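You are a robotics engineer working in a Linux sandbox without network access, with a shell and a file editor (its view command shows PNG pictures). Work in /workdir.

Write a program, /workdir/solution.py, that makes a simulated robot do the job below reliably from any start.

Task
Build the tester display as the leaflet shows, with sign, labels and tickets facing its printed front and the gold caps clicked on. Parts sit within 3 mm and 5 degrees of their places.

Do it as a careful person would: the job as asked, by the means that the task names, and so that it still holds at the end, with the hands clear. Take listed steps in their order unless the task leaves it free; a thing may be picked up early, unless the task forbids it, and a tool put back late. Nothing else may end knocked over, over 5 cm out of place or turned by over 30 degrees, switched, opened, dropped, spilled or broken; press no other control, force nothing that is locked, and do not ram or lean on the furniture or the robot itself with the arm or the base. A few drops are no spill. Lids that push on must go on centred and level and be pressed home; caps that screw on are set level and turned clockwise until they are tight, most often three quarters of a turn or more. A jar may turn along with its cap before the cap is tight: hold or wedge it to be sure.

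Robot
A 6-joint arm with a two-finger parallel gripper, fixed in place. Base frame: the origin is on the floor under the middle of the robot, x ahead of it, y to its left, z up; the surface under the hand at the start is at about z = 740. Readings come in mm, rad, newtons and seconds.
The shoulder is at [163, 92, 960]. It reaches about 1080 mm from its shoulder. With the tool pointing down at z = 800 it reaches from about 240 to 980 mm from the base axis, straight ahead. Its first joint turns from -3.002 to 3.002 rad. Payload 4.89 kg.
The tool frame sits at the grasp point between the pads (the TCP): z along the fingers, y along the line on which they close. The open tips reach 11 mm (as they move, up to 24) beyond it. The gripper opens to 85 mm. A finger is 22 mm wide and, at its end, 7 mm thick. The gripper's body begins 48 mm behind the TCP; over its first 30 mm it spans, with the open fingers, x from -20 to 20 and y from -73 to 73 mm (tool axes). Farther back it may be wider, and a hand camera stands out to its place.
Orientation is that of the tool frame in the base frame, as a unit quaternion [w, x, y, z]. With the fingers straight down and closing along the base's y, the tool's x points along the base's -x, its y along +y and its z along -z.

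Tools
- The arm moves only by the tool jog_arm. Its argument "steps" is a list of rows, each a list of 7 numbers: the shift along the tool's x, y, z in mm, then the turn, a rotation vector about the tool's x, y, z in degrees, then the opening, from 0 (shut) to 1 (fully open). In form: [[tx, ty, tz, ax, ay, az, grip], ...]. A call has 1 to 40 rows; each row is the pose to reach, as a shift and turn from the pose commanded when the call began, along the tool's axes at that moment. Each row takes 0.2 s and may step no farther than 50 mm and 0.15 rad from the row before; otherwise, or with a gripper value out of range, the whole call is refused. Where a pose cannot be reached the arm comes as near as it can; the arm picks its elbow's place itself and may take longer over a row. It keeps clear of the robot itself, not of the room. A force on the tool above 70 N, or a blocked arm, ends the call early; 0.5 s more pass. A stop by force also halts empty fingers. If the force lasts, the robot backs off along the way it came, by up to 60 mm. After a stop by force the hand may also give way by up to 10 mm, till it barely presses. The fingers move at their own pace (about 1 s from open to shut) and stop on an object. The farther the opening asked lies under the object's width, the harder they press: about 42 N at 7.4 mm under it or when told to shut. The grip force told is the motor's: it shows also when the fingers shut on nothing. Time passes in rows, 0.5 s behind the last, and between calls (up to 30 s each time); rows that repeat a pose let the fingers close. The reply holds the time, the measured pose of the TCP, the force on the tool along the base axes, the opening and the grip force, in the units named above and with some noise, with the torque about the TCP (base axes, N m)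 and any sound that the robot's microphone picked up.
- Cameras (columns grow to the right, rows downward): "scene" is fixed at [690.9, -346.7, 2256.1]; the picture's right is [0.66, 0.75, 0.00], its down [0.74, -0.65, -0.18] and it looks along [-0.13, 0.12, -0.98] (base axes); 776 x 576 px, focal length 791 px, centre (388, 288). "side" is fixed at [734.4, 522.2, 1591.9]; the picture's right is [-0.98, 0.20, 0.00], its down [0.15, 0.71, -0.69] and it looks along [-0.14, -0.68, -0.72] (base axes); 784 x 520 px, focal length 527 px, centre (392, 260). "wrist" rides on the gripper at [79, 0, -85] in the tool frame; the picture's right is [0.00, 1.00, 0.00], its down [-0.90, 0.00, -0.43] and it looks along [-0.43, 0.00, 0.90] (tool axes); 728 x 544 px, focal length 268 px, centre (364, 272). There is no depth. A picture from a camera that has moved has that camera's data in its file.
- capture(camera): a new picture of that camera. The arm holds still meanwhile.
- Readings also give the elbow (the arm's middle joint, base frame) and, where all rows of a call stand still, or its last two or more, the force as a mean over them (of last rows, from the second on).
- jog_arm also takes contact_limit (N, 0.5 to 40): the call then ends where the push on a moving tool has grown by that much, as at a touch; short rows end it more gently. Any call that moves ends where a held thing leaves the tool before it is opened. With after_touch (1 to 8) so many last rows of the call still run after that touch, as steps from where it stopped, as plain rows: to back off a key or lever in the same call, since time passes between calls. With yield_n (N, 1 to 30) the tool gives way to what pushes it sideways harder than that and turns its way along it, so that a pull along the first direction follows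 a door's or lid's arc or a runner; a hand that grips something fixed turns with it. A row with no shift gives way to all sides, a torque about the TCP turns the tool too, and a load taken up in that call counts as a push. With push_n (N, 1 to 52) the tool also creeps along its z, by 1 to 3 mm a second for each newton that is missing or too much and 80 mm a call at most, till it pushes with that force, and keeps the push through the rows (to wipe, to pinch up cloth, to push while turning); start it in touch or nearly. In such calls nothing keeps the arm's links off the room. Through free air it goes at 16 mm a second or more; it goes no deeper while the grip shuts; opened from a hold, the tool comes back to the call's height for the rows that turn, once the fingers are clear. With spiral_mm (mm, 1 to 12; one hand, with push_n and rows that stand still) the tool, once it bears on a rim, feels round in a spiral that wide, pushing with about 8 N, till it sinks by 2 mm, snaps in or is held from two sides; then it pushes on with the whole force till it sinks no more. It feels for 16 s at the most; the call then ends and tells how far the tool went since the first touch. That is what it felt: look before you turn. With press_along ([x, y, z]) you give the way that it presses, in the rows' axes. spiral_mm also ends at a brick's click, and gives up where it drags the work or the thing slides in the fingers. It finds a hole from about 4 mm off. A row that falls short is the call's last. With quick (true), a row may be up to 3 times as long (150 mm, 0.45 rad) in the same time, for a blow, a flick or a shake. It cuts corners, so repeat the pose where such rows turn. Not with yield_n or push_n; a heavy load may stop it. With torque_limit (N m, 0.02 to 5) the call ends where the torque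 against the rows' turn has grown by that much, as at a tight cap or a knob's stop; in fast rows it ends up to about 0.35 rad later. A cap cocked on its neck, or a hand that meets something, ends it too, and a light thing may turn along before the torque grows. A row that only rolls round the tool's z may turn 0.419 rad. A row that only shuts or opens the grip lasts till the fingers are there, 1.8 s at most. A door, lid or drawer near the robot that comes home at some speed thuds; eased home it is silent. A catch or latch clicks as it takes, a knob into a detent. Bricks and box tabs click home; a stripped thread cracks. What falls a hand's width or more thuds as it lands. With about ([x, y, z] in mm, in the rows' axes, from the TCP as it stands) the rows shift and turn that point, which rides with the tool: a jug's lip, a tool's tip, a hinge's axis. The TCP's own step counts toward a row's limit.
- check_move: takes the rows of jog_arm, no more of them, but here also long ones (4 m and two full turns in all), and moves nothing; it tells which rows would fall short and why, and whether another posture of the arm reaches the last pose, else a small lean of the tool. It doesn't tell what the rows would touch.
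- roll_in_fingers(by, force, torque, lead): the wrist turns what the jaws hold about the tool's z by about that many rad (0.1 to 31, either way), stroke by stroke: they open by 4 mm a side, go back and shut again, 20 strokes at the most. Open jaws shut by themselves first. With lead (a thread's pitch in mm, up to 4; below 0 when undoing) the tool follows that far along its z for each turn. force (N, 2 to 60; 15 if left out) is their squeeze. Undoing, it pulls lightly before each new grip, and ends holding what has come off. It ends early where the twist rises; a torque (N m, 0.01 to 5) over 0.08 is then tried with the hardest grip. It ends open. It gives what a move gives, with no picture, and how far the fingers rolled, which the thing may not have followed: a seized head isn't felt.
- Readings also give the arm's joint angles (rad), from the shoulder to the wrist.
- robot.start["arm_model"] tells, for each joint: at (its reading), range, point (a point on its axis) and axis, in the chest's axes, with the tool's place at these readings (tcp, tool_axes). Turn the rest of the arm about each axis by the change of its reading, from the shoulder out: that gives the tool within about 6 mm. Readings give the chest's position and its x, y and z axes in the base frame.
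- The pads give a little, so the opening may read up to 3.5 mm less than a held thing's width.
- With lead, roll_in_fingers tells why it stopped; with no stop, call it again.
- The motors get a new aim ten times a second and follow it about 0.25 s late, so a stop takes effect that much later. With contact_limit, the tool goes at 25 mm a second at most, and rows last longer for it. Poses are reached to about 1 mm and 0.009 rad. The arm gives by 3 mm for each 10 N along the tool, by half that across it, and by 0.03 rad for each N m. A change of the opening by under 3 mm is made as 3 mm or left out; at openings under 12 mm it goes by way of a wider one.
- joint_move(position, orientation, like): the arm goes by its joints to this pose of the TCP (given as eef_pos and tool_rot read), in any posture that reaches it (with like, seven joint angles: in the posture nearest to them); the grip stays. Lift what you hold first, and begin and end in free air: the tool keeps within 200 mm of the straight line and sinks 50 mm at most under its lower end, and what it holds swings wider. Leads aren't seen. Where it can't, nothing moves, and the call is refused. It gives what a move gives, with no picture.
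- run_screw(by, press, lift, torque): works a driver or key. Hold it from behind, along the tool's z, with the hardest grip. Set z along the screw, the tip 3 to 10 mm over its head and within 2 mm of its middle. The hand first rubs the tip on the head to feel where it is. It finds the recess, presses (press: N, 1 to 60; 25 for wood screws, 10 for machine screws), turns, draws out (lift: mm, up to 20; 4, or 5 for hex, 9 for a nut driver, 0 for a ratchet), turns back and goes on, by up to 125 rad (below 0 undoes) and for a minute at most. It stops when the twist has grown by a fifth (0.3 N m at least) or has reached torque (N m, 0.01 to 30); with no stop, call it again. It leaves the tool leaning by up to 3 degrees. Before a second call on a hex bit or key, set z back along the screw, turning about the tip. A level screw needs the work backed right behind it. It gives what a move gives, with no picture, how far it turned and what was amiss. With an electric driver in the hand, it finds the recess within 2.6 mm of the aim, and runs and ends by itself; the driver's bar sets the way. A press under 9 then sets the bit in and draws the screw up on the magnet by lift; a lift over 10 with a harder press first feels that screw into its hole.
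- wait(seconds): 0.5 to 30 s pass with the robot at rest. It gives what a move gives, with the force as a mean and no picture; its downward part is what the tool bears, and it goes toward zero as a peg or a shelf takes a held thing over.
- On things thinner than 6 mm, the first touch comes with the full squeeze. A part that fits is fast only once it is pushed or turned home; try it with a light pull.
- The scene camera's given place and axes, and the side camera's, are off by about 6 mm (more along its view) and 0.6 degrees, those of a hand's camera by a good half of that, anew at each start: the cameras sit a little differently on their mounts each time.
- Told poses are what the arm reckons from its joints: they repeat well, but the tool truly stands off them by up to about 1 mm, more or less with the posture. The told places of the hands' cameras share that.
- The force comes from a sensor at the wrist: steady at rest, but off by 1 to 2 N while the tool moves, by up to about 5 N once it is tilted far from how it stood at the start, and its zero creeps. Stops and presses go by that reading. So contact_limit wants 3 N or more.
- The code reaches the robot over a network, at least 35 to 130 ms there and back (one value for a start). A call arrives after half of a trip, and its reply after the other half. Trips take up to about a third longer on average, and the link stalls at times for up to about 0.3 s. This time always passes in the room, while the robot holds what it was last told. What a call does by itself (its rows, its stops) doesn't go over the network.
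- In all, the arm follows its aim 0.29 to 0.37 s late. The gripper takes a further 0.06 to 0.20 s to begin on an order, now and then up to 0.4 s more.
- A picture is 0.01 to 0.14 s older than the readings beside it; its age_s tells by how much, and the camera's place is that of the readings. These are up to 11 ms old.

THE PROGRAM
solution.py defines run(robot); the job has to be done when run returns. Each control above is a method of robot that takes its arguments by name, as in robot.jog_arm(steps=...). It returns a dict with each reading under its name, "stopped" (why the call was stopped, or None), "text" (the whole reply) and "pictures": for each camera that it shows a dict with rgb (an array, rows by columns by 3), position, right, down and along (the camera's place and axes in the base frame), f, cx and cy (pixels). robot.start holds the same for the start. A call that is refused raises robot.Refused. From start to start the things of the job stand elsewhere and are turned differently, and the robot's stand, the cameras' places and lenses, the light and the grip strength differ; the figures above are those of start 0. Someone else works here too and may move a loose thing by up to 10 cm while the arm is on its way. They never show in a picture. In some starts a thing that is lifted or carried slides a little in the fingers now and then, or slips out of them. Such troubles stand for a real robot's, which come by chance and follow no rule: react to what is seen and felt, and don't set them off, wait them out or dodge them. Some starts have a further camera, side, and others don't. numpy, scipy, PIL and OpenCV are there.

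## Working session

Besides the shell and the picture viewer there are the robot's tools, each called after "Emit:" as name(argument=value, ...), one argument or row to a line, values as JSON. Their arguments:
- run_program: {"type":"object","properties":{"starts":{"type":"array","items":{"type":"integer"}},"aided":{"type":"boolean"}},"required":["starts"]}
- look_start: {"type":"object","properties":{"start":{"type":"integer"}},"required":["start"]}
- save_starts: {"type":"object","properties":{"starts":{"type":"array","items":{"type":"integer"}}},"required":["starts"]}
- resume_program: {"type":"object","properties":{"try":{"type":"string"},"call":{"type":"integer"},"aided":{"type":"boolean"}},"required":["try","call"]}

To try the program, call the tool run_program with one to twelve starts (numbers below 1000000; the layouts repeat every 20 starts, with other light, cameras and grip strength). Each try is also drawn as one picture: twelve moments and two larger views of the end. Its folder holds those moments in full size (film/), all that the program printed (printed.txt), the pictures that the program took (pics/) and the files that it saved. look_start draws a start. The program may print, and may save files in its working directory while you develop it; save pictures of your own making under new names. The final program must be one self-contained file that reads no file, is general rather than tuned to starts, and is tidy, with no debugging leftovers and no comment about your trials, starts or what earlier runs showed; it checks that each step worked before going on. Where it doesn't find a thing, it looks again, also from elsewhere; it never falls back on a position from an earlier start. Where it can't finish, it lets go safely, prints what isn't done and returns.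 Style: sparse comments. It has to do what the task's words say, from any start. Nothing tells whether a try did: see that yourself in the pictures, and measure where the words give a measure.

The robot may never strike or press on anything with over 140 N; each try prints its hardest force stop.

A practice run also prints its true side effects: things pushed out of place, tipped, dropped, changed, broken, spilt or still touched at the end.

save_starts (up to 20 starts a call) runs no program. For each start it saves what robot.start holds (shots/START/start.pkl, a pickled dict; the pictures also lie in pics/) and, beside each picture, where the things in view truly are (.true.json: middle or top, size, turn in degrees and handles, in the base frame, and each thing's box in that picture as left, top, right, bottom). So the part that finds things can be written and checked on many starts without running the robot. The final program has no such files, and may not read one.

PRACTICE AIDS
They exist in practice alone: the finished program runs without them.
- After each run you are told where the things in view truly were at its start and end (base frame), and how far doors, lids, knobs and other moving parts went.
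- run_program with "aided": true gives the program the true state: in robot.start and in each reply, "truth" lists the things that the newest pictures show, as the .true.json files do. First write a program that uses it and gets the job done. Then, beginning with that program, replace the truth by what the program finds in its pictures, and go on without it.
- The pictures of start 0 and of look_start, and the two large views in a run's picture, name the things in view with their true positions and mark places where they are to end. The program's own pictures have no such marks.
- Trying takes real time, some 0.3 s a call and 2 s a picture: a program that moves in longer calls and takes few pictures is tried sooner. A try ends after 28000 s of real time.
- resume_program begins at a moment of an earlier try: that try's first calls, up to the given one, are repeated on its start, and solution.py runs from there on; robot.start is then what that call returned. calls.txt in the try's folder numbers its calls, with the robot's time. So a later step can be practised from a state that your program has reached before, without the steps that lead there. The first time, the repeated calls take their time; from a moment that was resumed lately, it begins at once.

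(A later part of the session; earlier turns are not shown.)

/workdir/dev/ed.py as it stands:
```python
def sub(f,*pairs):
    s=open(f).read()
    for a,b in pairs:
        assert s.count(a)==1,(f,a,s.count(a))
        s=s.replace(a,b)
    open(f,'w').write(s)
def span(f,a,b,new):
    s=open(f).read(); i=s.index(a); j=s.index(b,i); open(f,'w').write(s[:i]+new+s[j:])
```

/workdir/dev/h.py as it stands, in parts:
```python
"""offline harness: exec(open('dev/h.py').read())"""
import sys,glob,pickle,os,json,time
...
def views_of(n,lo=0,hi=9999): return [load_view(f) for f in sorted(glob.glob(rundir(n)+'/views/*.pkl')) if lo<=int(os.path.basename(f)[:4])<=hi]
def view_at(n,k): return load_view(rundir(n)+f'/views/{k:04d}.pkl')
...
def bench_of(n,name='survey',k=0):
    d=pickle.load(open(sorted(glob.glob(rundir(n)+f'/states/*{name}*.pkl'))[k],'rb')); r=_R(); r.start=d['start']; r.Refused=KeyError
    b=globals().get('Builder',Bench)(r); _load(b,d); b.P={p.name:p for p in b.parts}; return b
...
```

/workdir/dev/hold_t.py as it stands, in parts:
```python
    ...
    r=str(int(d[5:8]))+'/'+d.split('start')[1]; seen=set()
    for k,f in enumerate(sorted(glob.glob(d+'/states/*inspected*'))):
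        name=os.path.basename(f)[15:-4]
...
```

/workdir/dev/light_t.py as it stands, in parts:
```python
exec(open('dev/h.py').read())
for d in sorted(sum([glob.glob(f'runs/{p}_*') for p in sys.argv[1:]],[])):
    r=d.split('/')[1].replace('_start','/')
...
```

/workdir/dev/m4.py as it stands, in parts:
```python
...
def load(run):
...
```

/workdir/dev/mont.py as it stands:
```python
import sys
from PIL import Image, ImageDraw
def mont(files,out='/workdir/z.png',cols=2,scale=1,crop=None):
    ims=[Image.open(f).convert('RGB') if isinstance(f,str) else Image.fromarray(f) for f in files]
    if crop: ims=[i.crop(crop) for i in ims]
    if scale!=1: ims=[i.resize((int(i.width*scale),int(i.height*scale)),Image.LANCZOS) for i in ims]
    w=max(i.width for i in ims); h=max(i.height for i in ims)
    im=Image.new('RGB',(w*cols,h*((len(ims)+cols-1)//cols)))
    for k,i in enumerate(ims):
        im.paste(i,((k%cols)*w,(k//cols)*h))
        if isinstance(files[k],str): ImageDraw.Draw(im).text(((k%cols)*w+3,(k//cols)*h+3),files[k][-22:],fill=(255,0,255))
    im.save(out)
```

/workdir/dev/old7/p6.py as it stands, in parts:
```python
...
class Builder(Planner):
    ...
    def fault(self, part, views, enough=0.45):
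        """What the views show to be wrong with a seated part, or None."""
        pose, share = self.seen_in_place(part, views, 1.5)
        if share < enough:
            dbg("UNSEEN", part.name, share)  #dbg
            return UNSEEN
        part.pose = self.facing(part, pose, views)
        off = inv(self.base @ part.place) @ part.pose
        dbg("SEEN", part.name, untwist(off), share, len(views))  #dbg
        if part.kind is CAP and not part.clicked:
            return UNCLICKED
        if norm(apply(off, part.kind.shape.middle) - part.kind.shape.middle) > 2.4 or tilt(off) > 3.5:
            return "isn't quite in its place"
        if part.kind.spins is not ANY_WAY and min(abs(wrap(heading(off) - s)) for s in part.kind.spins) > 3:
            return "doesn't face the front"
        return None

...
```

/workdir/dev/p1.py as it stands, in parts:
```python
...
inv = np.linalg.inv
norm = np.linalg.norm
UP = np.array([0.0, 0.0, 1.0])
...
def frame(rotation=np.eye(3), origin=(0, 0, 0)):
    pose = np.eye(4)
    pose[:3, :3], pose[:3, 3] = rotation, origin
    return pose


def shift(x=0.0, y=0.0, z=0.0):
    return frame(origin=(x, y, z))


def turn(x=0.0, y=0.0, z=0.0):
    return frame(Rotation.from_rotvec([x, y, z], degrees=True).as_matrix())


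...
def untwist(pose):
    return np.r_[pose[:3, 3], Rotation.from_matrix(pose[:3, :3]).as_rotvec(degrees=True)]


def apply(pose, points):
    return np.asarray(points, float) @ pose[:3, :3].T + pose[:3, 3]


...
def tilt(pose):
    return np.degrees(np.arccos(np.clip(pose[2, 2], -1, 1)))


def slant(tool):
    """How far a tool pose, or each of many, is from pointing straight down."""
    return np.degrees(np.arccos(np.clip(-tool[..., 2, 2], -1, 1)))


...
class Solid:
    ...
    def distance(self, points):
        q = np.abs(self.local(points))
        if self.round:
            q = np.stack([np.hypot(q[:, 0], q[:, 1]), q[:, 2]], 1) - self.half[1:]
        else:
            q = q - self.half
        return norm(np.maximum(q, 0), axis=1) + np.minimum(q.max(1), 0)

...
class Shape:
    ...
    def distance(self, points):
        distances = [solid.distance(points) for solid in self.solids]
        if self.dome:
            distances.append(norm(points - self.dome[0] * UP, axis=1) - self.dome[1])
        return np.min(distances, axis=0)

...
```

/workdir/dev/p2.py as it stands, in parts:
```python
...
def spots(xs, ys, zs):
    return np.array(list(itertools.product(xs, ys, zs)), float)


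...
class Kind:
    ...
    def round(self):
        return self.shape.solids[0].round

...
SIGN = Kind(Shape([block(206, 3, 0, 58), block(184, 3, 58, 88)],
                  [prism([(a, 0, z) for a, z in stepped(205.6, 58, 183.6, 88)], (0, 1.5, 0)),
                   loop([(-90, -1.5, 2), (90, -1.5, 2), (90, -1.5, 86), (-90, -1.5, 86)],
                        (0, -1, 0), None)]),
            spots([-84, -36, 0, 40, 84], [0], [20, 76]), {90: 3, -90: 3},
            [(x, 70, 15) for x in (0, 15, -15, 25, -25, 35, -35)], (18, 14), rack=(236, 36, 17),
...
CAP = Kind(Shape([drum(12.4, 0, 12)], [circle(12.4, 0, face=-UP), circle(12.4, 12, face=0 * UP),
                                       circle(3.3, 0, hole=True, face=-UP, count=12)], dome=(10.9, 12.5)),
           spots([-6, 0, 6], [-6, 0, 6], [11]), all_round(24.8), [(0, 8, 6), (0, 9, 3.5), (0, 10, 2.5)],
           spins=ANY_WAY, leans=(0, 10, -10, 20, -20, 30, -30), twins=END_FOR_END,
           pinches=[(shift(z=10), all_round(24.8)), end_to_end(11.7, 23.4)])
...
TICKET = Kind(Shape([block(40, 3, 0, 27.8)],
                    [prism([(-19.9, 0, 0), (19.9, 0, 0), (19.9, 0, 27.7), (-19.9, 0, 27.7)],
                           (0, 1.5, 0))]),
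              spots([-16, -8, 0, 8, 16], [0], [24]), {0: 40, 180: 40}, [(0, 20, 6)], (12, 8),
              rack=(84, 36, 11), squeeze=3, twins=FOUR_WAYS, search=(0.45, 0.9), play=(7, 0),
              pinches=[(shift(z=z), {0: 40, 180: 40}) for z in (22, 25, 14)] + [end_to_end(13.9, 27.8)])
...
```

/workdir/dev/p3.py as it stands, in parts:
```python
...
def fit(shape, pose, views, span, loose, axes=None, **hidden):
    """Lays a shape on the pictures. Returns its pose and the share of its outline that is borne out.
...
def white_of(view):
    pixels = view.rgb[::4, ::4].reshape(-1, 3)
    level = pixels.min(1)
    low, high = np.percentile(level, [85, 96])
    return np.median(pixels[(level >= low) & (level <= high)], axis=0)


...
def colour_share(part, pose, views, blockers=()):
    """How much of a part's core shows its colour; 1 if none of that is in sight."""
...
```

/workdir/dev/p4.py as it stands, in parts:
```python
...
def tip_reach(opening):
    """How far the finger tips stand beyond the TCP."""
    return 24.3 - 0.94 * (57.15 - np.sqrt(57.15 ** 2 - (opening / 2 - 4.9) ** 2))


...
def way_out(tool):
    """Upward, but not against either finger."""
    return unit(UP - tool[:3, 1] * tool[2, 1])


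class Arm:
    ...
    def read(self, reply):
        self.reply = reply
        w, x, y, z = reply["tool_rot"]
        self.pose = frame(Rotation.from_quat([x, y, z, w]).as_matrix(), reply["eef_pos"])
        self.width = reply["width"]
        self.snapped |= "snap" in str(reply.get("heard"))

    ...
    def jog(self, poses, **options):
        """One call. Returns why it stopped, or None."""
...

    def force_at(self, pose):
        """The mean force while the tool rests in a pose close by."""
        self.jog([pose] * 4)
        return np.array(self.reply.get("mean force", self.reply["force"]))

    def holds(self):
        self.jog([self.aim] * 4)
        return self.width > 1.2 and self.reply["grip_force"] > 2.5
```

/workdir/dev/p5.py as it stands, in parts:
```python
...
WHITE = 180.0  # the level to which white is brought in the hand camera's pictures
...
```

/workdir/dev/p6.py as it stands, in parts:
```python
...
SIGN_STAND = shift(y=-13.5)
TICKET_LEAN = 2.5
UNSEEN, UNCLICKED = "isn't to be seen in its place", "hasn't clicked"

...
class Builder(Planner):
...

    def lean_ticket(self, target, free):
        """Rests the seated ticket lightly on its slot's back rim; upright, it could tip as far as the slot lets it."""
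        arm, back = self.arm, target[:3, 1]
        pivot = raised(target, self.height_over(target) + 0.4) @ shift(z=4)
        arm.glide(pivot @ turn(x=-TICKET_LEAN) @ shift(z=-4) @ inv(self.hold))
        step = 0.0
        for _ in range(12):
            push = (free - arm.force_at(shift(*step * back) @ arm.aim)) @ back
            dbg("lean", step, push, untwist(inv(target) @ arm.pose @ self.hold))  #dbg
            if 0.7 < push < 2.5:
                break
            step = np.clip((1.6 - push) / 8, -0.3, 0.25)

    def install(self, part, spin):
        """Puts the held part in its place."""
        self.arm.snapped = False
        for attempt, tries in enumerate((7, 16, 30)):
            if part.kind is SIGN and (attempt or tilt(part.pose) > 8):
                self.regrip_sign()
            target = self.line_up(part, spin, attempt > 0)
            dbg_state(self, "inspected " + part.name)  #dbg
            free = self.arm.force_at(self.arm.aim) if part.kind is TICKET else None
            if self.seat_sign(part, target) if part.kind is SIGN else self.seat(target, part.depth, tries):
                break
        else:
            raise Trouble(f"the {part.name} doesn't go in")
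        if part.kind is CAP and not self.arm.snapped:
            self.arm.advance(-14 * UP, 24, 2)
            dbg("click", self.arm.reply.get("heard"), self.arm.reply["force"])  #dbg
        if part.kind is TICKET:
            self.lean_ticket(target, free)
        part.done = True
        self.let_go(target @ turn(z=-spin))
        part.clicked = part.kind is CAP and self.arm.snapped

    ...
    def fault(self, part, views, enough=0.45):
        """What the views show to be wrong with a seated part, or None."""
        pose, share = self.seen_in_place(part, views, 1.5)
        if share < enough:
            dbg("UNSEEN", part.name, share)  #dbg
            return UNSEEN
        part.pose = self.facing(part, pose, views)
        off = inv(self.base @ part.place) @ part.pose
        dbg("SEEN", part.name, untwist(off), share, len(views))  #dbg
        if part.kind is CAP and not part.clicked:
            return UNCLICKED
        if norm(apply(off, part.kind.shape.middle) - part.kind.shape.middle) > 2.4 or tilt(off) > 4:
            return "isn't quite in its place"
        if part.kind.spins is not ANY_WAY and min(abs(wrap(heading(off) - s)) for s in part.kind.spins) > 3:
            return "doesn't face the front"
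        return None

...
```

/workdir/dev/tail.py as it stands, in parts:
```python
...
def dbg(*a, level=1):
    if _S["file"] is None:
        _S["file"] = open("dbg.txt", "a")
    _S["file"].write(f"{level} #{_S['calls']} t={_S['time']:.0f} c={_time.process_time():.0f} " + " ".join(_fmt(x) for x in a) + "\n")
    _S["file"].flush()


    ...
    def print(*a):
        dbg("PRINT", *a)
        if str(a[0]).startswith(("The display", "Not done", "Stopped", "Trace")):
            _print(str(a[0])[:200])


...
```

Emit:
run_program(
  starts=[244,246,247,248,251],
  aided=true,
)

```text
start 244: the program ran to its end; ended at 814 s after 424 calls; force stops 0; side effects: none; picture: runs/027_start244/film.png
truly, at the start (base frame, mm): shelf support middle [892.0, -34.0, 796.0], turned -135.0 degrees; grooved post middle [960.0, -101.0, 862.0], turned -135.0 degrees; shelf support middle [850.0, -76.0, 796.0], turned -135.0 degrees; grooved post middle [917.0, -144.0, 862.0], turned -135.0 degrees; display shelf middle [622.0, -285.0, 758.0], turned -129.0 degrees; header sign middle [979.0, -255.0, 797.0], turned -135.0 degrees; pink tester middle [525.0, -699.0, 793.0], turned -127.0 degrees; teal tester middle [600.0, -607.0, 793.0], turned -101.0 degrees; orange tester middle [479.0, -745.0, 793.0], turned -120.0 degrees; purple tester middle [571.0, -653.0, 793.0], turned -141.0 degrees; green cream pot middle [433.0, -656.0, 767.0], turned -128.0 degrees; green name ticket middle [373.0, -504.0, 767.0], turned -135.0 degrees; blue cream pot middle [665.0, -651.0, 763.0], turned -78.0 degrees; blue name ticket middle [320.0, -557.0, 767.0], turned -135.0 degrees; brown cream pot middle [489.0, -600.0, 767.0], turned -129.0 degrees; brown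 name ticket middle [426.0, -451.0, 767.0], turned -135.0 degrees
truly, at the end (base frame, mm): shelf support middle [892.0, -34.0, 796.0], turned -135.0 degrees; grooved post middle [959.0, -101.0, 862.0], turned -135.0 degrees; shelf support middle [850.0, -76.0, 796.0], turned -135.0 degrees; grooved post middle [917.0, -143.0, 862.0], turned -135.0 degrees; display shelf middle [621.0, -285.0, 758.0], turned -129.0 degrees; header sign middle [980.0, -256.0, 797.0], turned -135.0 degrees; pink tester middle [525.0, -699.0, 793.0], turned -127.0 degrees; teal tester middle [600.0, -607.0, 793.0], turned -101.0 degrees; orange tester middle [479.0, -745.0, 793.0], turned -120.0 degrees; purple tester middle [571.0, -653.0, 793.0], turned -141.0 degrees; green cream pot middle [433.0, -656.0, 767.0], turned -128.0 degrees; green name ticket middle [736.0, -300.0, 781.0], turned -134.0 degrees; blue cream pot middle [666.0, -651.0, 763.0], turned -78.0 degrees; blue name ticket middle [691.0, -345.0, 781.0], turned -134.0 degrees; brown cream pot middle [489.0, -600.0, 767.0], turned -129.0 degrees; brown name ticket middle [645.0, -391.0, 781.0], turned -134.0 degrees
The display is built.

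start 246: the program ran to its end; ended at 824 s after 413 calls; force stops 0; side effects: none; picture: runs/027_start246/film.png
truly, at the start (base frame, mm): shelf support middle [963.0, 107.0, 796.0], turned -135.0 degrees; grooved post middle [1030.0, 40.0, 862.0], turned -135.0 degrees; shelf support middle [921.0, 65.0, 796.0], turned -135.0 degrees; grooved post middle [988.0, -2.0, 862.0], turned -135.0 degrees; display shelf middle [673.0, -161.0, 758.0], turned -133.0 degrees; header sign middle [1050.0, -113.0, 797.0], turned -135.0 degrees; pink tester middle [595.0, -557.0, 793.0], turned -127.0 degrees; teal tester middle [710.0, -467.0, 793.0], turned 153.0 degrees; orange tester middle [549.0, -603.0, 793.0], turned -120.0 degrees; purple tester middle [641.0, -511.0, 793.0], turned -141.0 degrees; green cream pot middle [517.0, -535.0, 767.0], turned 131.0 degrees; green name ticket middle [443.0, -363.0, 767.0], turned -135.0 degrees; blue cream pot middle [590.0, -349.0, 767.0], turned 9.0 degrees; blue name ticket middle [390.0, -416.0, 767.0], turned -135.0 degrees; brown cream pot middle [498.0, -438.0, 767.0], turned 47.0 degrees; brown name ticket middle [496.0, -310.0, 767.0], turned -135.0 degrees
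truly, at the end (base frame, mm): shelf support middle [963.0, 108.0, 796.0], turned -135.0 degrees; grooved post middle [1030.0, 40.0, 862.0], turned -135.0 degrees; shelf support middle [921.0, 65.0, 796.0], turned -135.0 degrees; grooved post middle [988.0, -2.0, 862.0], turned -135.0 degrees; display shelf middle [673.0, -161.0, 758.0], turned -133.0 degrees; header sign middle [1051.0, -115.0, 797.0], turned -135.0 degrees; pink tester middle [595.0, -557.0, 793.0], turned -127.0 degrees; teal tester middle [710.0, -467.0, 793.0], turned 153.0 degrees; orange tester middle [549.0, -603.0, 793.0], turned -120.0 degrees; purple tester middle [641.0, -511.0, 793.0], turned -141.0 degrees; green cream pot middle [517.0, -535.0, 767.0], turned 131.0 degrees; green name ticket middle [806.0, -159.0, 781.0], turned -134.0 degrees; blue cream pot middle [590.0, -349.0, 767.0], turned 9.0 degrees; blue name ticket middle [761.0, -204.0, 781.0], turned -134.0 degrees; brown cream pot middle [498.0, -438.0, 767.0], turned 47.0 degrees; brown name ticket middle [716.0, -249.0, 781.0], turned -134.0 degrees
The display is built.

start 247: the program ran to its end; ended at 815 s after 446 calls; force stops 0; side effects: none; picture: runs/027_start247/film.png
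truly, at the start (base frame, mm): shelf support middle [822.0, 107.0, 796.0], turned -135.0 degrees; grooved post middle [889.0, 40.0, 862.0], turned -135.0 degrees; shelf support middle [779.0, 65.0, 796.0], turned -135.0 degrees; grooved post middle [846.0, -2.0, 862.0], turned -135.0 degrees; display shelf middle [467.0, -172.0, 758.0], turned -129.0 degrees; header sign middle [908.0, -113.0, 797.0], turned -135.0 degrees; pink tester middle [454.0, -557.0, 793.0], turned -127.0 degrees; teal tester middle [525.0, -468.0, 793.0], turned 140.0 degrees; orange tester middle [408.0, -603.0, 793.0], turned -120.0 degrees; purple tester middle [500.0, -511.0, 793.0], turned -141.0 degrees; green cream pot middle [399.0, -501.0, 767.0], turned 81.0 degrees; green name ticket middle [302.0, -363.0, 767.0], turned -135.0 degrees; blue cream pot middle [486.0, -426.0, 767.0], turned -67.0 degrees; blue name ticket middle [249.0, -416.0, 767.0], turned -135.0 degrees; brown cream pot middle [339.0, -422.0, 767.0], turned -93.0 degrees; brown name ticket middle [355.0, -310.0, 767.0], turned -135.0 degrees
truly, at the end (base frame, mm): shelf support middle [822.0, 107.0, 796.0], turned -135.0 degrees; grooved post middle [889.0, 40.0, 862.0], turned -135.0 degrees; shelf support middle [779.0, 65.0, 796.0], turned -135.0 degrees; grooved post middle [846.0, -2.0, 862.0], turned -135.0 degrees; display shelf middle [467.0, -172.0, 758.0], turned -129.0 degrees; header sign middle [909.0, -115.0, 797.0], turned -135.0 degrees; pink tester middle [454.0, -557.0, 793.0], turned -127.0 degrees; teal tester middle [525.0, -468.0, 793.0], turned 140.0 degrees; orange tester middle [408.0, -603.0, 793.0], turned -120.0 degrees; purple tester middle [500.0, -511.0, 793.0], turned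 -141.0 degrees; green cream pot middle [399.0, -501.0, 767.0], turned 81.0 degrees; green name ticket middle [666.0, -158.0, 781.0], turned -134.0 degrees; blue cream pot middle [486.0, -426.0, 767.0], turned -67.0 degrees; blue name ticket middle [620.0, -204.0, 781.0], turned -135.0 degrees; brown cream pot middle [339.0, -422.0, 767.0], turned -93.0 degrees; brown name ticket middle [575.0, -248.0, 781.0], turned -134.0 degrees
The display is built.

start 248: the program ran to its end; ended at 927 s after 534 calls; force stops 0; side effects: none; picture: runs/027_start248/film.png
truly, at the start (base frame, mm): shelf support middle [963.0, 107.0, 796.0], turned -135.0 degrees; grooved post middle [1030.0, 40.0, 862.0], turned -135.0 degrees; shelf support middle [921.0, 65.0, 796.0], turned -135.0 degrees; grooved post middle [988.0, -2.0, 862.0], turned -135.0 degrees; display shelf middle [661.0, -190.0, 758.0], turned -144.0 degrees; header sign middle [1049.0, -114.0, 797.0], turned -135.0 degrees; pink tester middle [595.0, -557.0, 793.0], turned -127.0 degrees; teal tester middle [687.0, -465.0, 793.0], turned -147.0 degrees; orange tester middle [534.0, -602.0, 793.0], turned -154.0 degrees; purple tester middle [641.0, -511.0, 793.0], turned -141.0 degrees; green cream pot middle [470.0, -424.0, 767.0], turned -124.0 degrees; green name ticket middle [443.0, -363.0, 767.0], turned -135.0 degrees; blue cream pot middle [410.0, -478.0, 767.0], turned -104.0 degrees; blue name ticket middle [390.0, -416.0, 767.0], turned -135.0 degrees; brown cream pot middle [579.0, -421.0, 767.0], turned -33.0 degrees; brown name ticket middle [496.0, -310.0, 767.0], turned -135.0 degrees
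truly, at the end (base frame, mm): shelf support middle [963.0, 107.0, 796.0], turned -135.0 degrees; grooved post middle [1030.0, 40.0, 862.0], turned -135.0 degrees; shelf support middle [921.0, 65.0, 796.0], turned -135.0 degrees; grooved post middle [988.0, -2.0, 862.0], turned -135.0 degrees; display shelf middle [661.0, -190.0, 758.0], turned -144.0 degrees; header sign middle [1051.0, -115.0, 797.0], turned -135.0 degrees; pink tester middle [595.0, -557.0, 793.0], turned -127.0 degrees; teal tester middle [687.0, -465.0, 793.0], turned -147.0 degrees; orange tester middle [534.0, -602.0, 793.0], turned -154.0 degrees; purple tester middle [641.0, -511.0, 793.0], turned -141.0 degrees; green cream pot middle [470.0, -424.0, 767.0], turned -124.0 degrees; green name ticket middle [807.0, -159.0, 781.0], turned -134.0 degrees; blue cream pot middle [410.0, -478.0, 767.0], turned -104.0 degrees; blue name ticket middle [762.0, -204.0, 781.0], turned -134.0 degrees; brown cream pot middle [579.0, -421.0, 767.0], turned -33.0 degrees; brown name ticket middle [716.0, -250.0, 781.0], turned -134.0 degrees
The display is built.

start 251: the program ran to its end; ended at 811 s after 445 calls; force stops 0; side effects: none; picture: runs/027_start251/film.png
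truly, at the start (base frame, mm): shelf support middle [786.0, 72.0, 796.0], turned -135.0 degrees; grooved post middle [853.0, 5.0, 862.0], turned -135.0 degrees; shelf support middle [744.0, 30.0, 796.0], turned -135.0 degrees; grooved post middle [811.0, -38.0, 862.0], turned -135.0 degrees; display shelf middle [520.0, -173.0, 758.0], turned 47.0 degrees; header sign middle [873.0, -149.0, 797.0], turned -135.0 degrees; pink tester middle [418.0, -593.0, 793.0], turned -127.0 degrees; teal tester middle [510.0, -501.0, 793.0], turned -147.0 degrees; orange tester middle [373.0, -639.0, 793.0], turned -120.0 degrees; purple tester middle [478.0, -542.0, 793.0], turned 120.0 degrees; green cream pot middle [354.0, -572.0, 767.0], turned -10.0 degrees; green name ticket middle [266.0, -398.0, 767.0], turned -135.0 degrees; blue cream pot middle [436.0, -441.0, 767.0], turned -131.0 degrees; blue name ticket middle [213.0, -451.0, 767.0], turned -135.0 degrees; brown cream pot middle [264.0, -476.0, 767.0], turned 35.0 degrees; brown name ticket middle [320.0, -345.0, 767.0], turned -135.0 degrees
truly, at the end (base frame, mm): shelf support middle [786.0, 72.0, 796.0], turned -135.0 degrees; grooved post middle [853.0, 5.0, 862.0], turned -135.0 degrees; shelf support middle [744.0, 30.0, 796.0], turned -135.0 degrees; grooved post middle [811.0, -38.0, 862.0], turned -135.0 degrees; display shelf middle [520.0, -173.0, 758.0], turned 47.0 degrees; header sign middle [874.0, -150.0, 797.0], turned -135.0 degrees; pink tester middle [418.0, -593.0, 793.0], turned -127.0 degrees; teal tester middle [510.0, -501.0, 793.0], turned -147.0 degrees; orange tester middle [372.0, -639.0, 793.0], turned -120.0 degrees; purple tester middle [478.0, -542.0, 793.0], turned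 120.0 degrees; green cream pot middle [354.0, -572.0, 767.0], turned -10.0 degrees; green name ticket middle [630.0, -194.0, 781.0], turned -134.0 degrees; blue cream pot middle [436.0, -441.0, 767.0], turned -131.0 degrees; blue name ticket middle [585.0, -239.0, 781.0], turned -134.0 degrees; brown cream pot middle [264.0, -476.0, 767.0], turned 35.0 degrees; brown name ticket middle [540.0, -285.0, 781.0], turned -134.0 degrees
The display is built.
```

```bash
cd /workdir; for d in runs/027_*; do echo $(basename $d) $(grep RESULT $d/dbg.txt | sed -E 's/.*RESULT \[([0-9.]+) ([01])\] (.)[a-z]+ true ([0-9A-Za-z]+) seen \[ *[-0-9.]+ +[-0-9.]+ +[-0-9.]+ +([-0-9.]+) .*/\4(\5)/' | paste -d' ' - - - | tr '\n' '|'); done; grep -h -m1 WEDGE runs/027_start244/dbg.txt | cut -c1-400; grep -E "WEDGE| lean " runs/027_start244/dbg.txt | sed -E 's/stopped in row ([0-9]+)[^[]*/r\1 /' | cut -d' ' -f2,5- | cut -c1-120 | head -40; grep -h "located sign" runs/027_*/dbg.txt | cut -d' ' -f5-
```

```text
027_start244 0(0.38) 0(0.66) 0(0.43)|0(0.17) 0(0.53) 0(0.7)|0(0.08) 0(0.43) 0(0.54)|0(0.48) 0(0.65) 0(0.45)|0(-0.07) 0(0.38) 0(0.81)|
027_start246 0(0.48) 0(0.39) 0(0.39)|0(0.24) 0(0.45) 0(0.46)|0(-0.02) 0(0.4) 0(0.47)|0(-0.01) 0(0.39) 0(0.52)|0(0.28) 0(0.46) 0(0.38)|
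027_start247 0(0.36) 0(0.55) 0(0.51)|0(0.49) 0(0.48) 0(0.63)|0(0.27) 0(0.47) 0(0.54)|0(0.73) 0(0.52) 0(1.02)|0(0.39) 0(0.5) 0(0.66)|
027_start248 0(0.65) 0(0.54) 0(0.31)|0(0.36) 0(0.64) 0(0.88)|0(0.52) 0(0.47) 0(0.59)|0(0.38) 2(-1.78) 0(1.53)|0(0.46) 0(0.57) 0(0.37)|
027_start251 0(0.44) 0(0.56) 0(0.56)|0(0.43) 0(0.51) 0(0.9)|0(0.38) 0(0.58) 0(0.42)|0(0.52) 0(0.66) 0(0.93)|0(0.4) 0(0.54) 0(0.38)|
1 #50 t=127 c=48 WEDGE stopped in row 7: the torque grew by the amount asked; the commanded pose is now the measured one [ 0.52  0.73 -0.48  0.26  0.23  1.03] [-0.02 -0.11  0.01]
#50 WEDGE r7 [ 0.52  0.73 -0.48  0.26  0.23  1.03] [-0.02 -0.11  0.01]
#51 lean 0.00 0.03 [ 0.52  0.73 -0.48  0.26  0.23  1.03] [ 0.   -0.08  0.02]
#80 WEDGE r7 [-0.01  0.56 -0.82 -0.24 -0.06  1.12] [ 0.    0.03 -0.01]
#81 lean 0.00 0.04 [-0.01  0.56 -0.72 -0.24 -0.06  1.12] [0.   0.04 0.  ]
#104 WEDGE r7 [-0.14  0.69 -0.04  0.24 -0.15  0.89] [-0.05  0.05  0.  ]
#105 lean 0.00 -0.21 [-0.14  0.69 -0.04  0.24 -0.15  0.89] [-0.05  0.02  0.01]
#130 WEDGE r8 [-0.2   0.72 -0.24  0.43 -0.03  1.2 ] [-0.02  0.02  0.01]
#131 lean 0.00 0.10 [-0.2   0.72 -0.24  0.43 -0.03  1.2 ] [-0.02  0.    0.02]
#154 WEDGE r7 [-0.09  1.02 -0.79  0.54  0.15  0.95] [-0.04  0.    0.01]
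#155 lean 0.00 -0.16 [-0.09  1.02 -0.79  0.54  0.15  0.95] [-0.01  0.03  0.02]
#180 WEDGE r7 [-0.21  0.31 -0.28  0.08  0.18  1.2 ] [ 0.04  0.02 -0.02]
#181 lean 0.00 -0.11 [-0.21  0.31 -0.38  0.08  0.18  1.2 ] [0.05 0.02 0.  ]
#212 WEDGE r8 [-0.17  1.1  -0.74  0.19  0.31  1.21] [-0.01  0.02  0.  ]
#213 lean 0.00 0.06 [-0.17  1.1  -0.74  0.19  0.31  1.21] [0.   0.03 0.  ]
#233 WEDGE r11 [-0.07  0.51 -0.48  0.12  0.24  1.56] [0.02 0.01 0.  ]
#234 lean 0.00 0.08 [-0.07  0.65 -0.48  0.12  0.24  1.56] [0.01 0.02 0.01]
#264 WEDGE r8 [-0.57  0.39  0.01 -0.    0.16  1.45] [ 0.04 -0.01 -0.1 ]
#265 lean 0.00 0.38 [-0.5   0.42  0.01  0.04  0.05  0.94] [0.02 0.01 0.  ]
#290 WEDGE r7 [ 0.24  0.59 -0.3  -0.16 -0.01  1.21] [-0.03  0.03 -0.12]
#291 lean 0.00 -0.61 [ 0.24  0.59 -0.3  -0.16 -0.01  1.21] [-0.04  0.   -0.15]
#314 WEDGE r5 [ 0.2   0.89 -0.49  0.23  0.05  0.8 ] [0.03 0.01 0.02]
#315 lean 0.00 0.29 [ 0.2   0.89 -0.49  0.23  0.05  0.8 ] [0.04 0.02 0.02]
#335 WEDGE r6 [ 0.13  0.74 -0.19  0.55  0.15  0.95] [-0.01 -0.03  0.  ]
#336 lean 0.00 0.28 [ 0.13  0.74 -0.19  0.55  0.15  0.85] [ 0.02 -0.02  0.01]
#364 WEDGE r10 [ 0.06  0.31 -0.22  0.1  -0.02  1.53] [ 0.   -0.04  0.02]
#365 lean 0.00 -0.01 [ 0.06  0.45 -0.22  0.1  -0.02  1.48] [ 0.06 -0.04  0.02]
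#386 WEDGE r9 [-0.12  0.75 -0.36  0.17  0.1   1.31] [-0.01  0.06  0.  ]
#387 lean 0.00 -0.03 [-0.12  0.89 -0.36  0.17  0.1   1.2 ] [-0.04  0.05  0.  ]
#413 WEDGE r12 [ 0.35  0.09  0.24 -0.14  0.24  1.76] [-0.03 -0.02 -0.01]
#414 lean 0.00 -0.39 [ 0.28  0.16  0.34 -0.14  0.24  1.76] [-0.02  0.01  0.01]
located sign [-306.46  125.04    3.11   -2.54    0.01   -0.2 ] 0.80
located sign [-306.27  124.91    3.31   -2.8     0.     -0.18] 0.80
located sign [-306.05  124.55    3.49   -2.96    0.01   -0.19] 0.78
located sign [-306.34  125.5     3.06   -2.25    0.     -0.47] 0.69
located sign [-306.36  125.11    3.61   -2.48    0.01   -0.23] 0.76
```

```bash
cd /workdir; export OMP_NUM_THREADS=1 OPENBLAS_NUM_THREADS=1; python3 - <<'E'
exec(open('/workdir/dev/ed.py').read())
span('dev/p6.py','    def lean_ticket(self, target, free):','    def install(self, part, spin):','''    def wedge(self):
        """Turns a seated ticket till its ends touch opposite walls of its slot, which keeps it from tipping."""
        arm = self.arm
        axis = shift(*(arm.aim @ self.hold)[:3, 3])
        arm.jog([axis @ turn(z=angle) @ inv(axis) @ arm.aim for angle in np.arange(0.25, 3.6, 0.25)], torque_limit=0.15)
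        dbg("wedge", untwist(inv(self.base) @ arm.pose @ self.hold))  #dbg

''')
sub('dev/p6.py',('''            free = self.arm.force_at(self.arm.aim) if part.kind is TICKET else None
''',''),('self.lean_ticket(target, free)','self.wedge()'),('TICKET_LEAN = 2.5\n',''),('or tilt(off) > 4:','or tilt(off) > 3.5:'))
span('dev/p4.py','    def force_at(self, pose):','    def holds(self):','')
E
grep -n "def wedge" -B3 -A32 dev/p6.py | head -50; tail -12 dev/p4.py
for d in runs/02[236]_*; do grep -E "plan .* (ticket|pot|tester|cap|cup|post|support)|plan (sign|shelf)|in hand \[" $d/dbg.txt | awk -v d=$(basename $d) '/plan/{n=$6" "$7} /in hand/{gsub(/[][]/," "); if ($9>2.5||$9<-2.5||$7>2.5||$7<-2.5||$11>3||$11<-3||$13<0.5) print d,$2,n,$7,$9,$11,"|",$13,$14,$15,$16,$17,$18,$19}'; done | head -60
```

```text
521-        arm.glide(raised(arm.aim, sign.depth + 45 - self.height_over(target)), 10)
522-        return False
523-
524:    def wedge(self):
525-        """Turns a seated ticket till its ends touch opposite walls of its slot, which keeps it from tipping."""
526-        arm = self.arm
527-        axis = shift(*(arm.aim @ self.hold)[:3, 3])
528-        arm.jog([axis @ turn(z=angle) @ inv(axis) @ arm.aim for angle in np.arange(0.25, 3.6, 0.25)], torque_limit=0.15)
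529-        dbg("wedge", untwist(inv(self.base) @ arm.pose @ self.hold))  #dbg
530-
531-    def install(self, part, spin):
532-        """Puts the held part in its place."""
533-        self.arm.snapped = False
534-        for attempt, tries in enumerate((7, 16, 30)):
535-            if part.kind is SIGN and (attempt or tilt(part.pose) > 8):
536-                self.regrip_sign()
537-            target = self.line_up(part, spin, attempt > 0)
538-            dbg_state(self, "inspected " + part.name)  #dbg
539-            if self.seat_sign(part, target) if part.kind is SIGN else self.seat(target, part.depth, tries):
540-                break
541-        else:
542-            raise Trouble(f"the {part.name} doesn't go in")
543-        if part.kind is CAP and not self.arm.snapped:
544-            self.arm.advance(-14 * UP, 24, 2)
545-            dbg("click", self.arm.reply.get("heard"), self.arm.reply["force"])  #dbg
546-        if part.kind is TICKET:
547-            self.wedge()
548-        part.done = True
549-        self.let_go(target @ turn(z=-spin))
550-        part.clicked = part.kind is CAP and self.arm.snapped
551-
552-    def set_down(self, goal):
553-        """Puts the held part in its rack or on the mat. Tells whether it did."""
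554-        arm = self.arm
555-        self.travel(raised(goal.pose @ inv(self.hold), goal.depth + 20))
556-        with contextlib.suppress(Trouble):
        self.jog(between(self.aim, raised(self.aim, 20 + 0.6 * force), 15, 5))
        self.aim = self.pose

    def grip(self, opening):
        self.opening = float(np.clip(opening, 0, FULL_OPENING))
        self.jog([self.aim])

    def holds(self):
        self.jog([self.aim] * 4)
        return self.width > 1.2 and self.reply["grip_force"] > 2.5


022_start200 #45 left post 0.78 -2.99 -0.07 | 0.53 0.56 0.72 0.46 0.40 0.32 0.54
022_start201 #64 right post 0.46 -4.14 -0.04 | 0.64 0.54 0.75 0.45 0.47 0.47 0.54
022_start201 #483 steel cup 0.69 0.34 -0.06 | 0.33 0.27 0.26 0.31 0.31 -0.12 0.14
022_start202 #214 shelf width -0.2 -0.56 -3.46 | 0.52 0.46 0.45 0.02 -0.10 -0.12 0.64
022_start202 #398 steel cup 0.03 -0.26 -0.24 | 0.41 0.33 0.32 0.36 0.32 -0.12 0.17
022_start203 #283 pink tester -0.08 -0.12 0.01 | 0.37 0.29 0.26 0.31 0.29 0.25 0.14
022_start203 #476 steel cup 0.71 -0.21 -0.12 | 0.29 0.23 0.23 0.19 0.19 -0.12 0.08
022_start203 #504 green ticket 0.38 -0.4 -0.08 | 0.43 0.38 0.43 0.40 -0.10 -0.12 0.23
022_start203 #559 brown ticket 0.21 -0.12 -0.09 | 0.40 0.34 0.36 -0.08 -0.10 -0.12 0.17
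022_start205 #158 left cap -0.28 -0.15 -0. | 0.17 0.10 0.16 0.03 0.02 -0.12 -0.05
022_start205 #161 left cap 0.08 0.02 0.01 | 0.15 0.08 0.09 -0.03 -0.10 -0.12 -0.08
022_start206 #432 steel cup 0.16 -0.68 -0.14 | 0.40 0.35 0.35 0.25 0.30 0.31 0.19
022_start207 #399 steel cup 0.09 -0.33 -0.12 | 0.38 0.32 0.32 0.32 0.26 -0.12 0.16
022_start207 #420 green ticket 0.35 -0.13 -0.11 | 0.32 0.26 0.25 -0.08 -0.10 -0.12 0.13
022_start207 #465 brown ticket 0.55 -0.14 -0.15 | 0.35 0.30 0.24 -0.08 -0.10 -0.12 -0.25
022_start208 #475 steel cup 0.23 -0.03 -0.22 | 0.36 0.30 0.30 0.30 0.29 -0.12 0.15
022_start209 #123 left cap 0.4 0.23 -0.03 | 0.43 0.38 0.37 0.33 -0.10 -0.12 0.36
022_start209 #159 left cap 0.39 -0.42 -0.03 | 0.43 0.37 0.45 0.27 -0.10 -0.12 0.36
022_start209 #491 green pot -0.09 -0.4 -0.01 | 0.44 0.40 0.43 0.22 -0.10 -0.12 0.32
022_start209 #567 blue pot 0.62 -0.82 -0.03 | 0.37 0.50 0.52 0.19 -0.10 -0.12 0.33
022_start209 #617 steel cup -0.33 -0.19 -0.28 | 0.37 0.31 0.30 0.26 0.24 0.23 0.14
022_start210 #411 steel cup 0.07 -0.85 -0.12 | 0.36 0.31 0.32 0.18 0.30 -0.12 0.13
022_start211 #195 right support 0.18 -5.32 -0.33 | 0.60 0.62 0.74 0.61 0.52 0.50 0.65
022_start211 #433 steel cup -0.54 -0.3 0.1 | 0.48 0.42 0.42 0.41 0.34 -0.12 0.36
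023_start212 #401 blue pot 0.02 -1.94 -0.02 | 0.46 0.38 0.60 0.29 -0.10 -0.12 0.41
023_start212 #447 steel cup -0.15 -22.31 0.01 | 0.23 0.15 0.26 0.22 0.31 -0.12 0.14
023_start212 #449 steel cup -0.08 0. -0.01 | 0.35 0.29 0.28 -0.08 -0.10 -0.12 0.06
023_start212 #592 green ticket 0.72 -0.94 5. | 0.55 0.49 0.59 -0.08 -0.10 -0.12 0.66
023_start213 #92 sign width 0.1 2.82 -0.1 | 0.81 0.84 0.57 0.49 0.46 0.42 0.59
023_start213 #426 steel cup 0.12 -15.24 0. | 0.40 0.34 0.34 0.44 0.30 -0.12 0.20
023_start213 #428 steel cup 0.22 -0.15 -0.09 | 0.38 0.23 0.36 -0.08 -0.10 -0.12 0.14
023_start213 #515 brown ticket 0.59 -0.08 -0.17 | 0.43 0.34 0.41 0.31 -0.10 -0.12 0.18
023_start214 #393 steel cup -0.03 -0.13 -0.32 | 0.39 0.33 0.34 0.32 0.32 -0.12 0.19
023_start214 #416 green ticket 0.08 -3.2 -0.03 | 0.45 0.40 0.45 -0.08 -0.10 -0.12 0.36
023_start214 #418 green ticket 0.44 3.35 -0.11 | 0.45 0.61 0.54 -0.08 -0.10 -0.12 -0.25
023_start214 #468 brown ticket 0.31 -0.14 -0.12 | 0.32 0.26 0.28 0.23 -0.10 -0.12 0.18
023_start215 #245 pink tester -0.05 -2.95 0.3 | 0.52 0.44 0.64 0.48 0.52 0.29 0.55
023_start215 #446 steel cup 0.48 -0.05 -0.34 | 0.36 0.31 0.30 0.31 0.30 -0.12 0.16
023_start216 #131 left cap 2.92 -1.76 3.56 | 0.58 0.54 0.57 0.48 -0.10 -0.12 0.62
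023_start216 #421 blue pot 0.52 1.5 8.14 | 0.46 0.42 0.38 0.32 -0.10 -0.12 0.36
023_start217 #423 steel cup 0.26 -0.16 -0.35 | 0.41 0.35 0.36 0.33 0.29 -0.12 0.20
023_start218 #425 steel cup 0.27 -0.12 -0.34 | 0.41 0.35 0.35 0.30 0.32 -0.12 0.20
023_start219 #91 sign width -0.35 -5.47 0.2 | 0.78 0.67 0.79 0.79 0.53 0.51 0.69
023_start219 #596 steel cup -0.32 -18.61 -0. | 0.45 0.36 0.38 0.34 0.47 -0.12 0.27
023_start219 #598 steel cup -0.24 1.38 0.07 | 0.39 0.44 -0.06 -0.08 -0.10 -0.12 -0.25
023_start220 #106 sign width 0.23 3.59 0.08 | 0.81 0.86 0.56 0.39 0.40 0.50 0.44
023_start220 #326 right support 0.29 -3.98 -0.03 | 0.45 0.42 0.71 -0.08 -0.10 -0.12 0.38
023_start220 #351 right support 0.43 -0.17 0.02 | 0.42 0.36 0.34 0.28 -0.10 -0.12 0.39
023_start221 #87 sign width 0.43 -4.06 0.13 | 0.68 0.54 0.88 0.79 0.34 0.38 0.70
023_start221 #239 right support 0.27 -6.35 -0.38 | 0.55 0.49 0.76 0.70 0.49 0.38 0.65
023_start221 #607 steel cup 0.12 -0.14 -0.3 | 0.46 0.40 0.39 0.28 0.32 -0.12 0.24
023_start224 #497 steel cup 0.66 0.7 -0.44 | 0.40 0.33 0.33 0.32 0.30 -0.12 0.18
023_start228 #408 steel cup 0.75 0.51 -0.22 | 0.40 0.34 0.34 0.34 0.32 -0.12 0.19
026_start240 #453 steel cup 0.31 -0.24 -0.29 | 0.40 0.34 0.34 0.37 0.32 -0.12 0.19
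026_start242 #148 right cap 0.04 0.06 0.02 | 0.10 0.06 0.04 0.04 0.05 -0.12 -0.11
026_start242 #151 right cap -0.01 0.01 0. | 0.06 -0.00 0.03 -0.02 -0.02 -0.12 -0.15
026_start242 #194 right cap 0.22 2.63 -0.8 | 0.61 0.85 0.85 0.39 -0.10 -0.12 0.83
026_start242 #240 left support 0.18 -2.81 -0.2 | 0.72 0.43 0.72 0.53 0.36 0.40 0.66
026_start242 #473 steel cup 0.5 0.09 -0.19 | 0.38 0.32 0.33 0.24 0.24 -0.12 0.15
026_start242 #595 brown ticket 0.17 -0.21 -0.13 | 0.39 0.33 0.35 -0.08 -0.10 -0.12 0.16
```

```bash
cd /workdir; export OMP_NUM_THREADS=1 OPENBLAS_NUM_THREADS=1; cat > dev/hold2_t.py <<'E'
"""collects in-hand cases: per hypothesis raw share, colour share, error; for true drops simulated by shifting the nominal hold"""
exec(open('dev/h.py').read())
LEVEL=0
out=[]
for d in sorted(sum([glob.glob(f'runs/{p}_*') for p in sys.argv[2:]],[])):
    r=d.split('/')[1].replace('_start','/'); log=open(d+'/dbg.txt').read().split('\n')
    for f in sorted(glob.glob(d+'/states/*inspected*')):
        n=int(os.path.basename(f)[:4]); b=bench_of(r,os.path.basename(f)[:-4]); part=b.held
        if part.kind in (SIGN,): continue
        ds=[l.replace('[',' ').replace(']',' ').split() for l in log if ' descent ' in l and n<int(l.split()[1][1:])<n+12]
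        if not ds: continue
        z=float(ds[0][7])-(1.0 if part.kind is CAP else 0)
        if abs(z)>1.6: continue
        try: view=view_at(r,n)
        except FileNotFoundError: continue
        k=WHITE/white_of(views_of(r,0,4)[0]).mean(); view.rgb=view.rgb*np.float32(k)
        w=[l for l in log if f'#{n} ' in l and 'in hand [' in l][-1].split()[-1]; b.arm.width=float(w)
        true=view.tool@b.hold
        shape, tips = part.kind.shape, tip_reach(b.arm.width)
        up, across = way_out(view.tool), view.tool[:3, 1]
        axes = frame(np.c_[np.cross(across, up), across, up], apply(view.tool, (tips - 10) * UP))
        pads = apply(view.tool, spots((-10, 0, 10), [0], tips - np.arange(1, 37, 5)))
        swing = 0.4 if slant(view.tool) < 25 or part.kind is SIGN else 2.0
        for slide in (0,7,15):
            before=shift(*slide*up)@true; H=[]
            def tried(penalty, drop, span, loose):
                pose, share = fit(shape, shift(*-drop * up) @ before, [view], span, loose, axes)
                share *= shape.distance(apply(inv(pose), pads)).min() < 0
                e=untwist(inv(axes)@pose@inv(true)@axes)
                H.append((penalty,share,colour_share(part,pose,[view]),norm(e[:3]),norm(e[3:]),e[2]))
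            tried(0, 0, np.zeros(6), (0.6, 0.4, 0.6, 0.4, swing, 0.4))
            for drop in (-4, 4, 12, 20, 28): tried(0.05 + abs(drop) / 400, drop, (0, 0, 4, 0, 0, 0), (0.6, 0.4, 4, 0.4, swing, 0.4))
            if swing > 1: tried(0.03, 0, (3, 0, 3, 0, 0, 0), (3, 0.4, 3, 0.4, 0.4, 0.4))
            tried(0.3 / (1 + swing / 2), 0, (6, 0, 12, 0, 6 + 6 * swing, 0), (9, 0.4, 9, 0.4, 15, 0.4))
            out.append((r,n,part.name,slide,np.array(H)))
pickle.dump(out,open(sys.argv[1],'wb'))
E
(timeout 560 python3 dev/hold2_t.py /tmp/h1.pkl 023 & timeout 560 python3 dev/hold2_t.py /tmp/h2.pkl 026; wait); cat > dev/hold2_e.py <<'E'
import pickle,numpy as np,collections
D=pickle.load(open('/tmp/h1.pkl','rb'))+pickle.load(open('/tmp/h2.pkl','rb'))
kinds=sorted({d[2].split()[-1] for d in D})
for k in kinds:
    a=np.array([d[4][0] for d in D if d[2].endswith(k) and d[3]==0]); print(k,len(a),'share',np.percentile(a[:,1],[0,10,50]).round(2),'colour',np.percentile(a[:,2],[0,10,50]).round(2))
for name,f in [('now',lambda s,c:s*np.minimum(1,.5+c)),('none',lambda s,c:s),('.8',lambda s,c:s*np.minimum(1,.8+c/2)),('.9',lambda s,c:s*np.minimum(1,.9+c/4))]:
    row=[]
    for k in kinds:
        bad=[sum(1 for d in D if d[2].endswith(k) and d[3]==sl and (lambda h:h[3]>2.5 or h[4]>3)(d[4][np.argmax(f(d[4][:,1],d[4][:,2])-d[4][:,0])])) for sl in (0,7,15)]
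        row.append(f'{k} {bad}')
    print(name,' '.join(row))
E
python3 dev/hold2_e.py
```

```text
cap 44 share [0.56 0.66 0.74] colour [0.78 0.79 0.89]
cup 18 share [0.7  0.74 0.81] colour [0. 0. 0.]
post 44 share [0.66 0.71 0.81] colour [0.47 0.67 0.91]
pot 68 share [0.52 0.61 0.67] colour [0.52 0.6  0.75]
shelf 22 share [0.86 0.86 0.88] colour [1. 1. 1.]
support 35 share [0.69 0.71 0.77] colour [0.69 0.89 0.99]
tester 91 share [0.63 0.74 0.8 ] colour [0.5 0.6 0.7]
ticket 69 share [0.   0.74 0.86] colour [0.2  0.41 1.  ]
now cap [0, 0, 0] cup [0, 2, 2] post [0, 1, 2] pot [0, 0, 0] shelf [0, 0, 0] support [0, 0, 0] tester [0, 0, 0] ticket [1, 1, 2]
none cap [0, 0, 0] cup [0, 0, 0] post [0, 1, 2] pot [0, 0, 0] shelf [0, 0, 0] support [0, 0, 0] tester [0, 0, 0] ticket [0, 1, 2]
.8 cap [0, 0, 0] cup [0, 0, 0] post [0, 1, 2] pot [0, 0, 0] shelf [0, 0, 0] support [0, 0, 0] tester [0, 0, 0] ticket [0, 1, 2]
.9 cap [0, 0, 0] cup [0, 0, 0] post [0, 1, 2] pot [0, 0, 0] shelf [0, 0, 0] support [0, 0, 0] tester [0, 0, 0] ticket [0, 1, 2]
```

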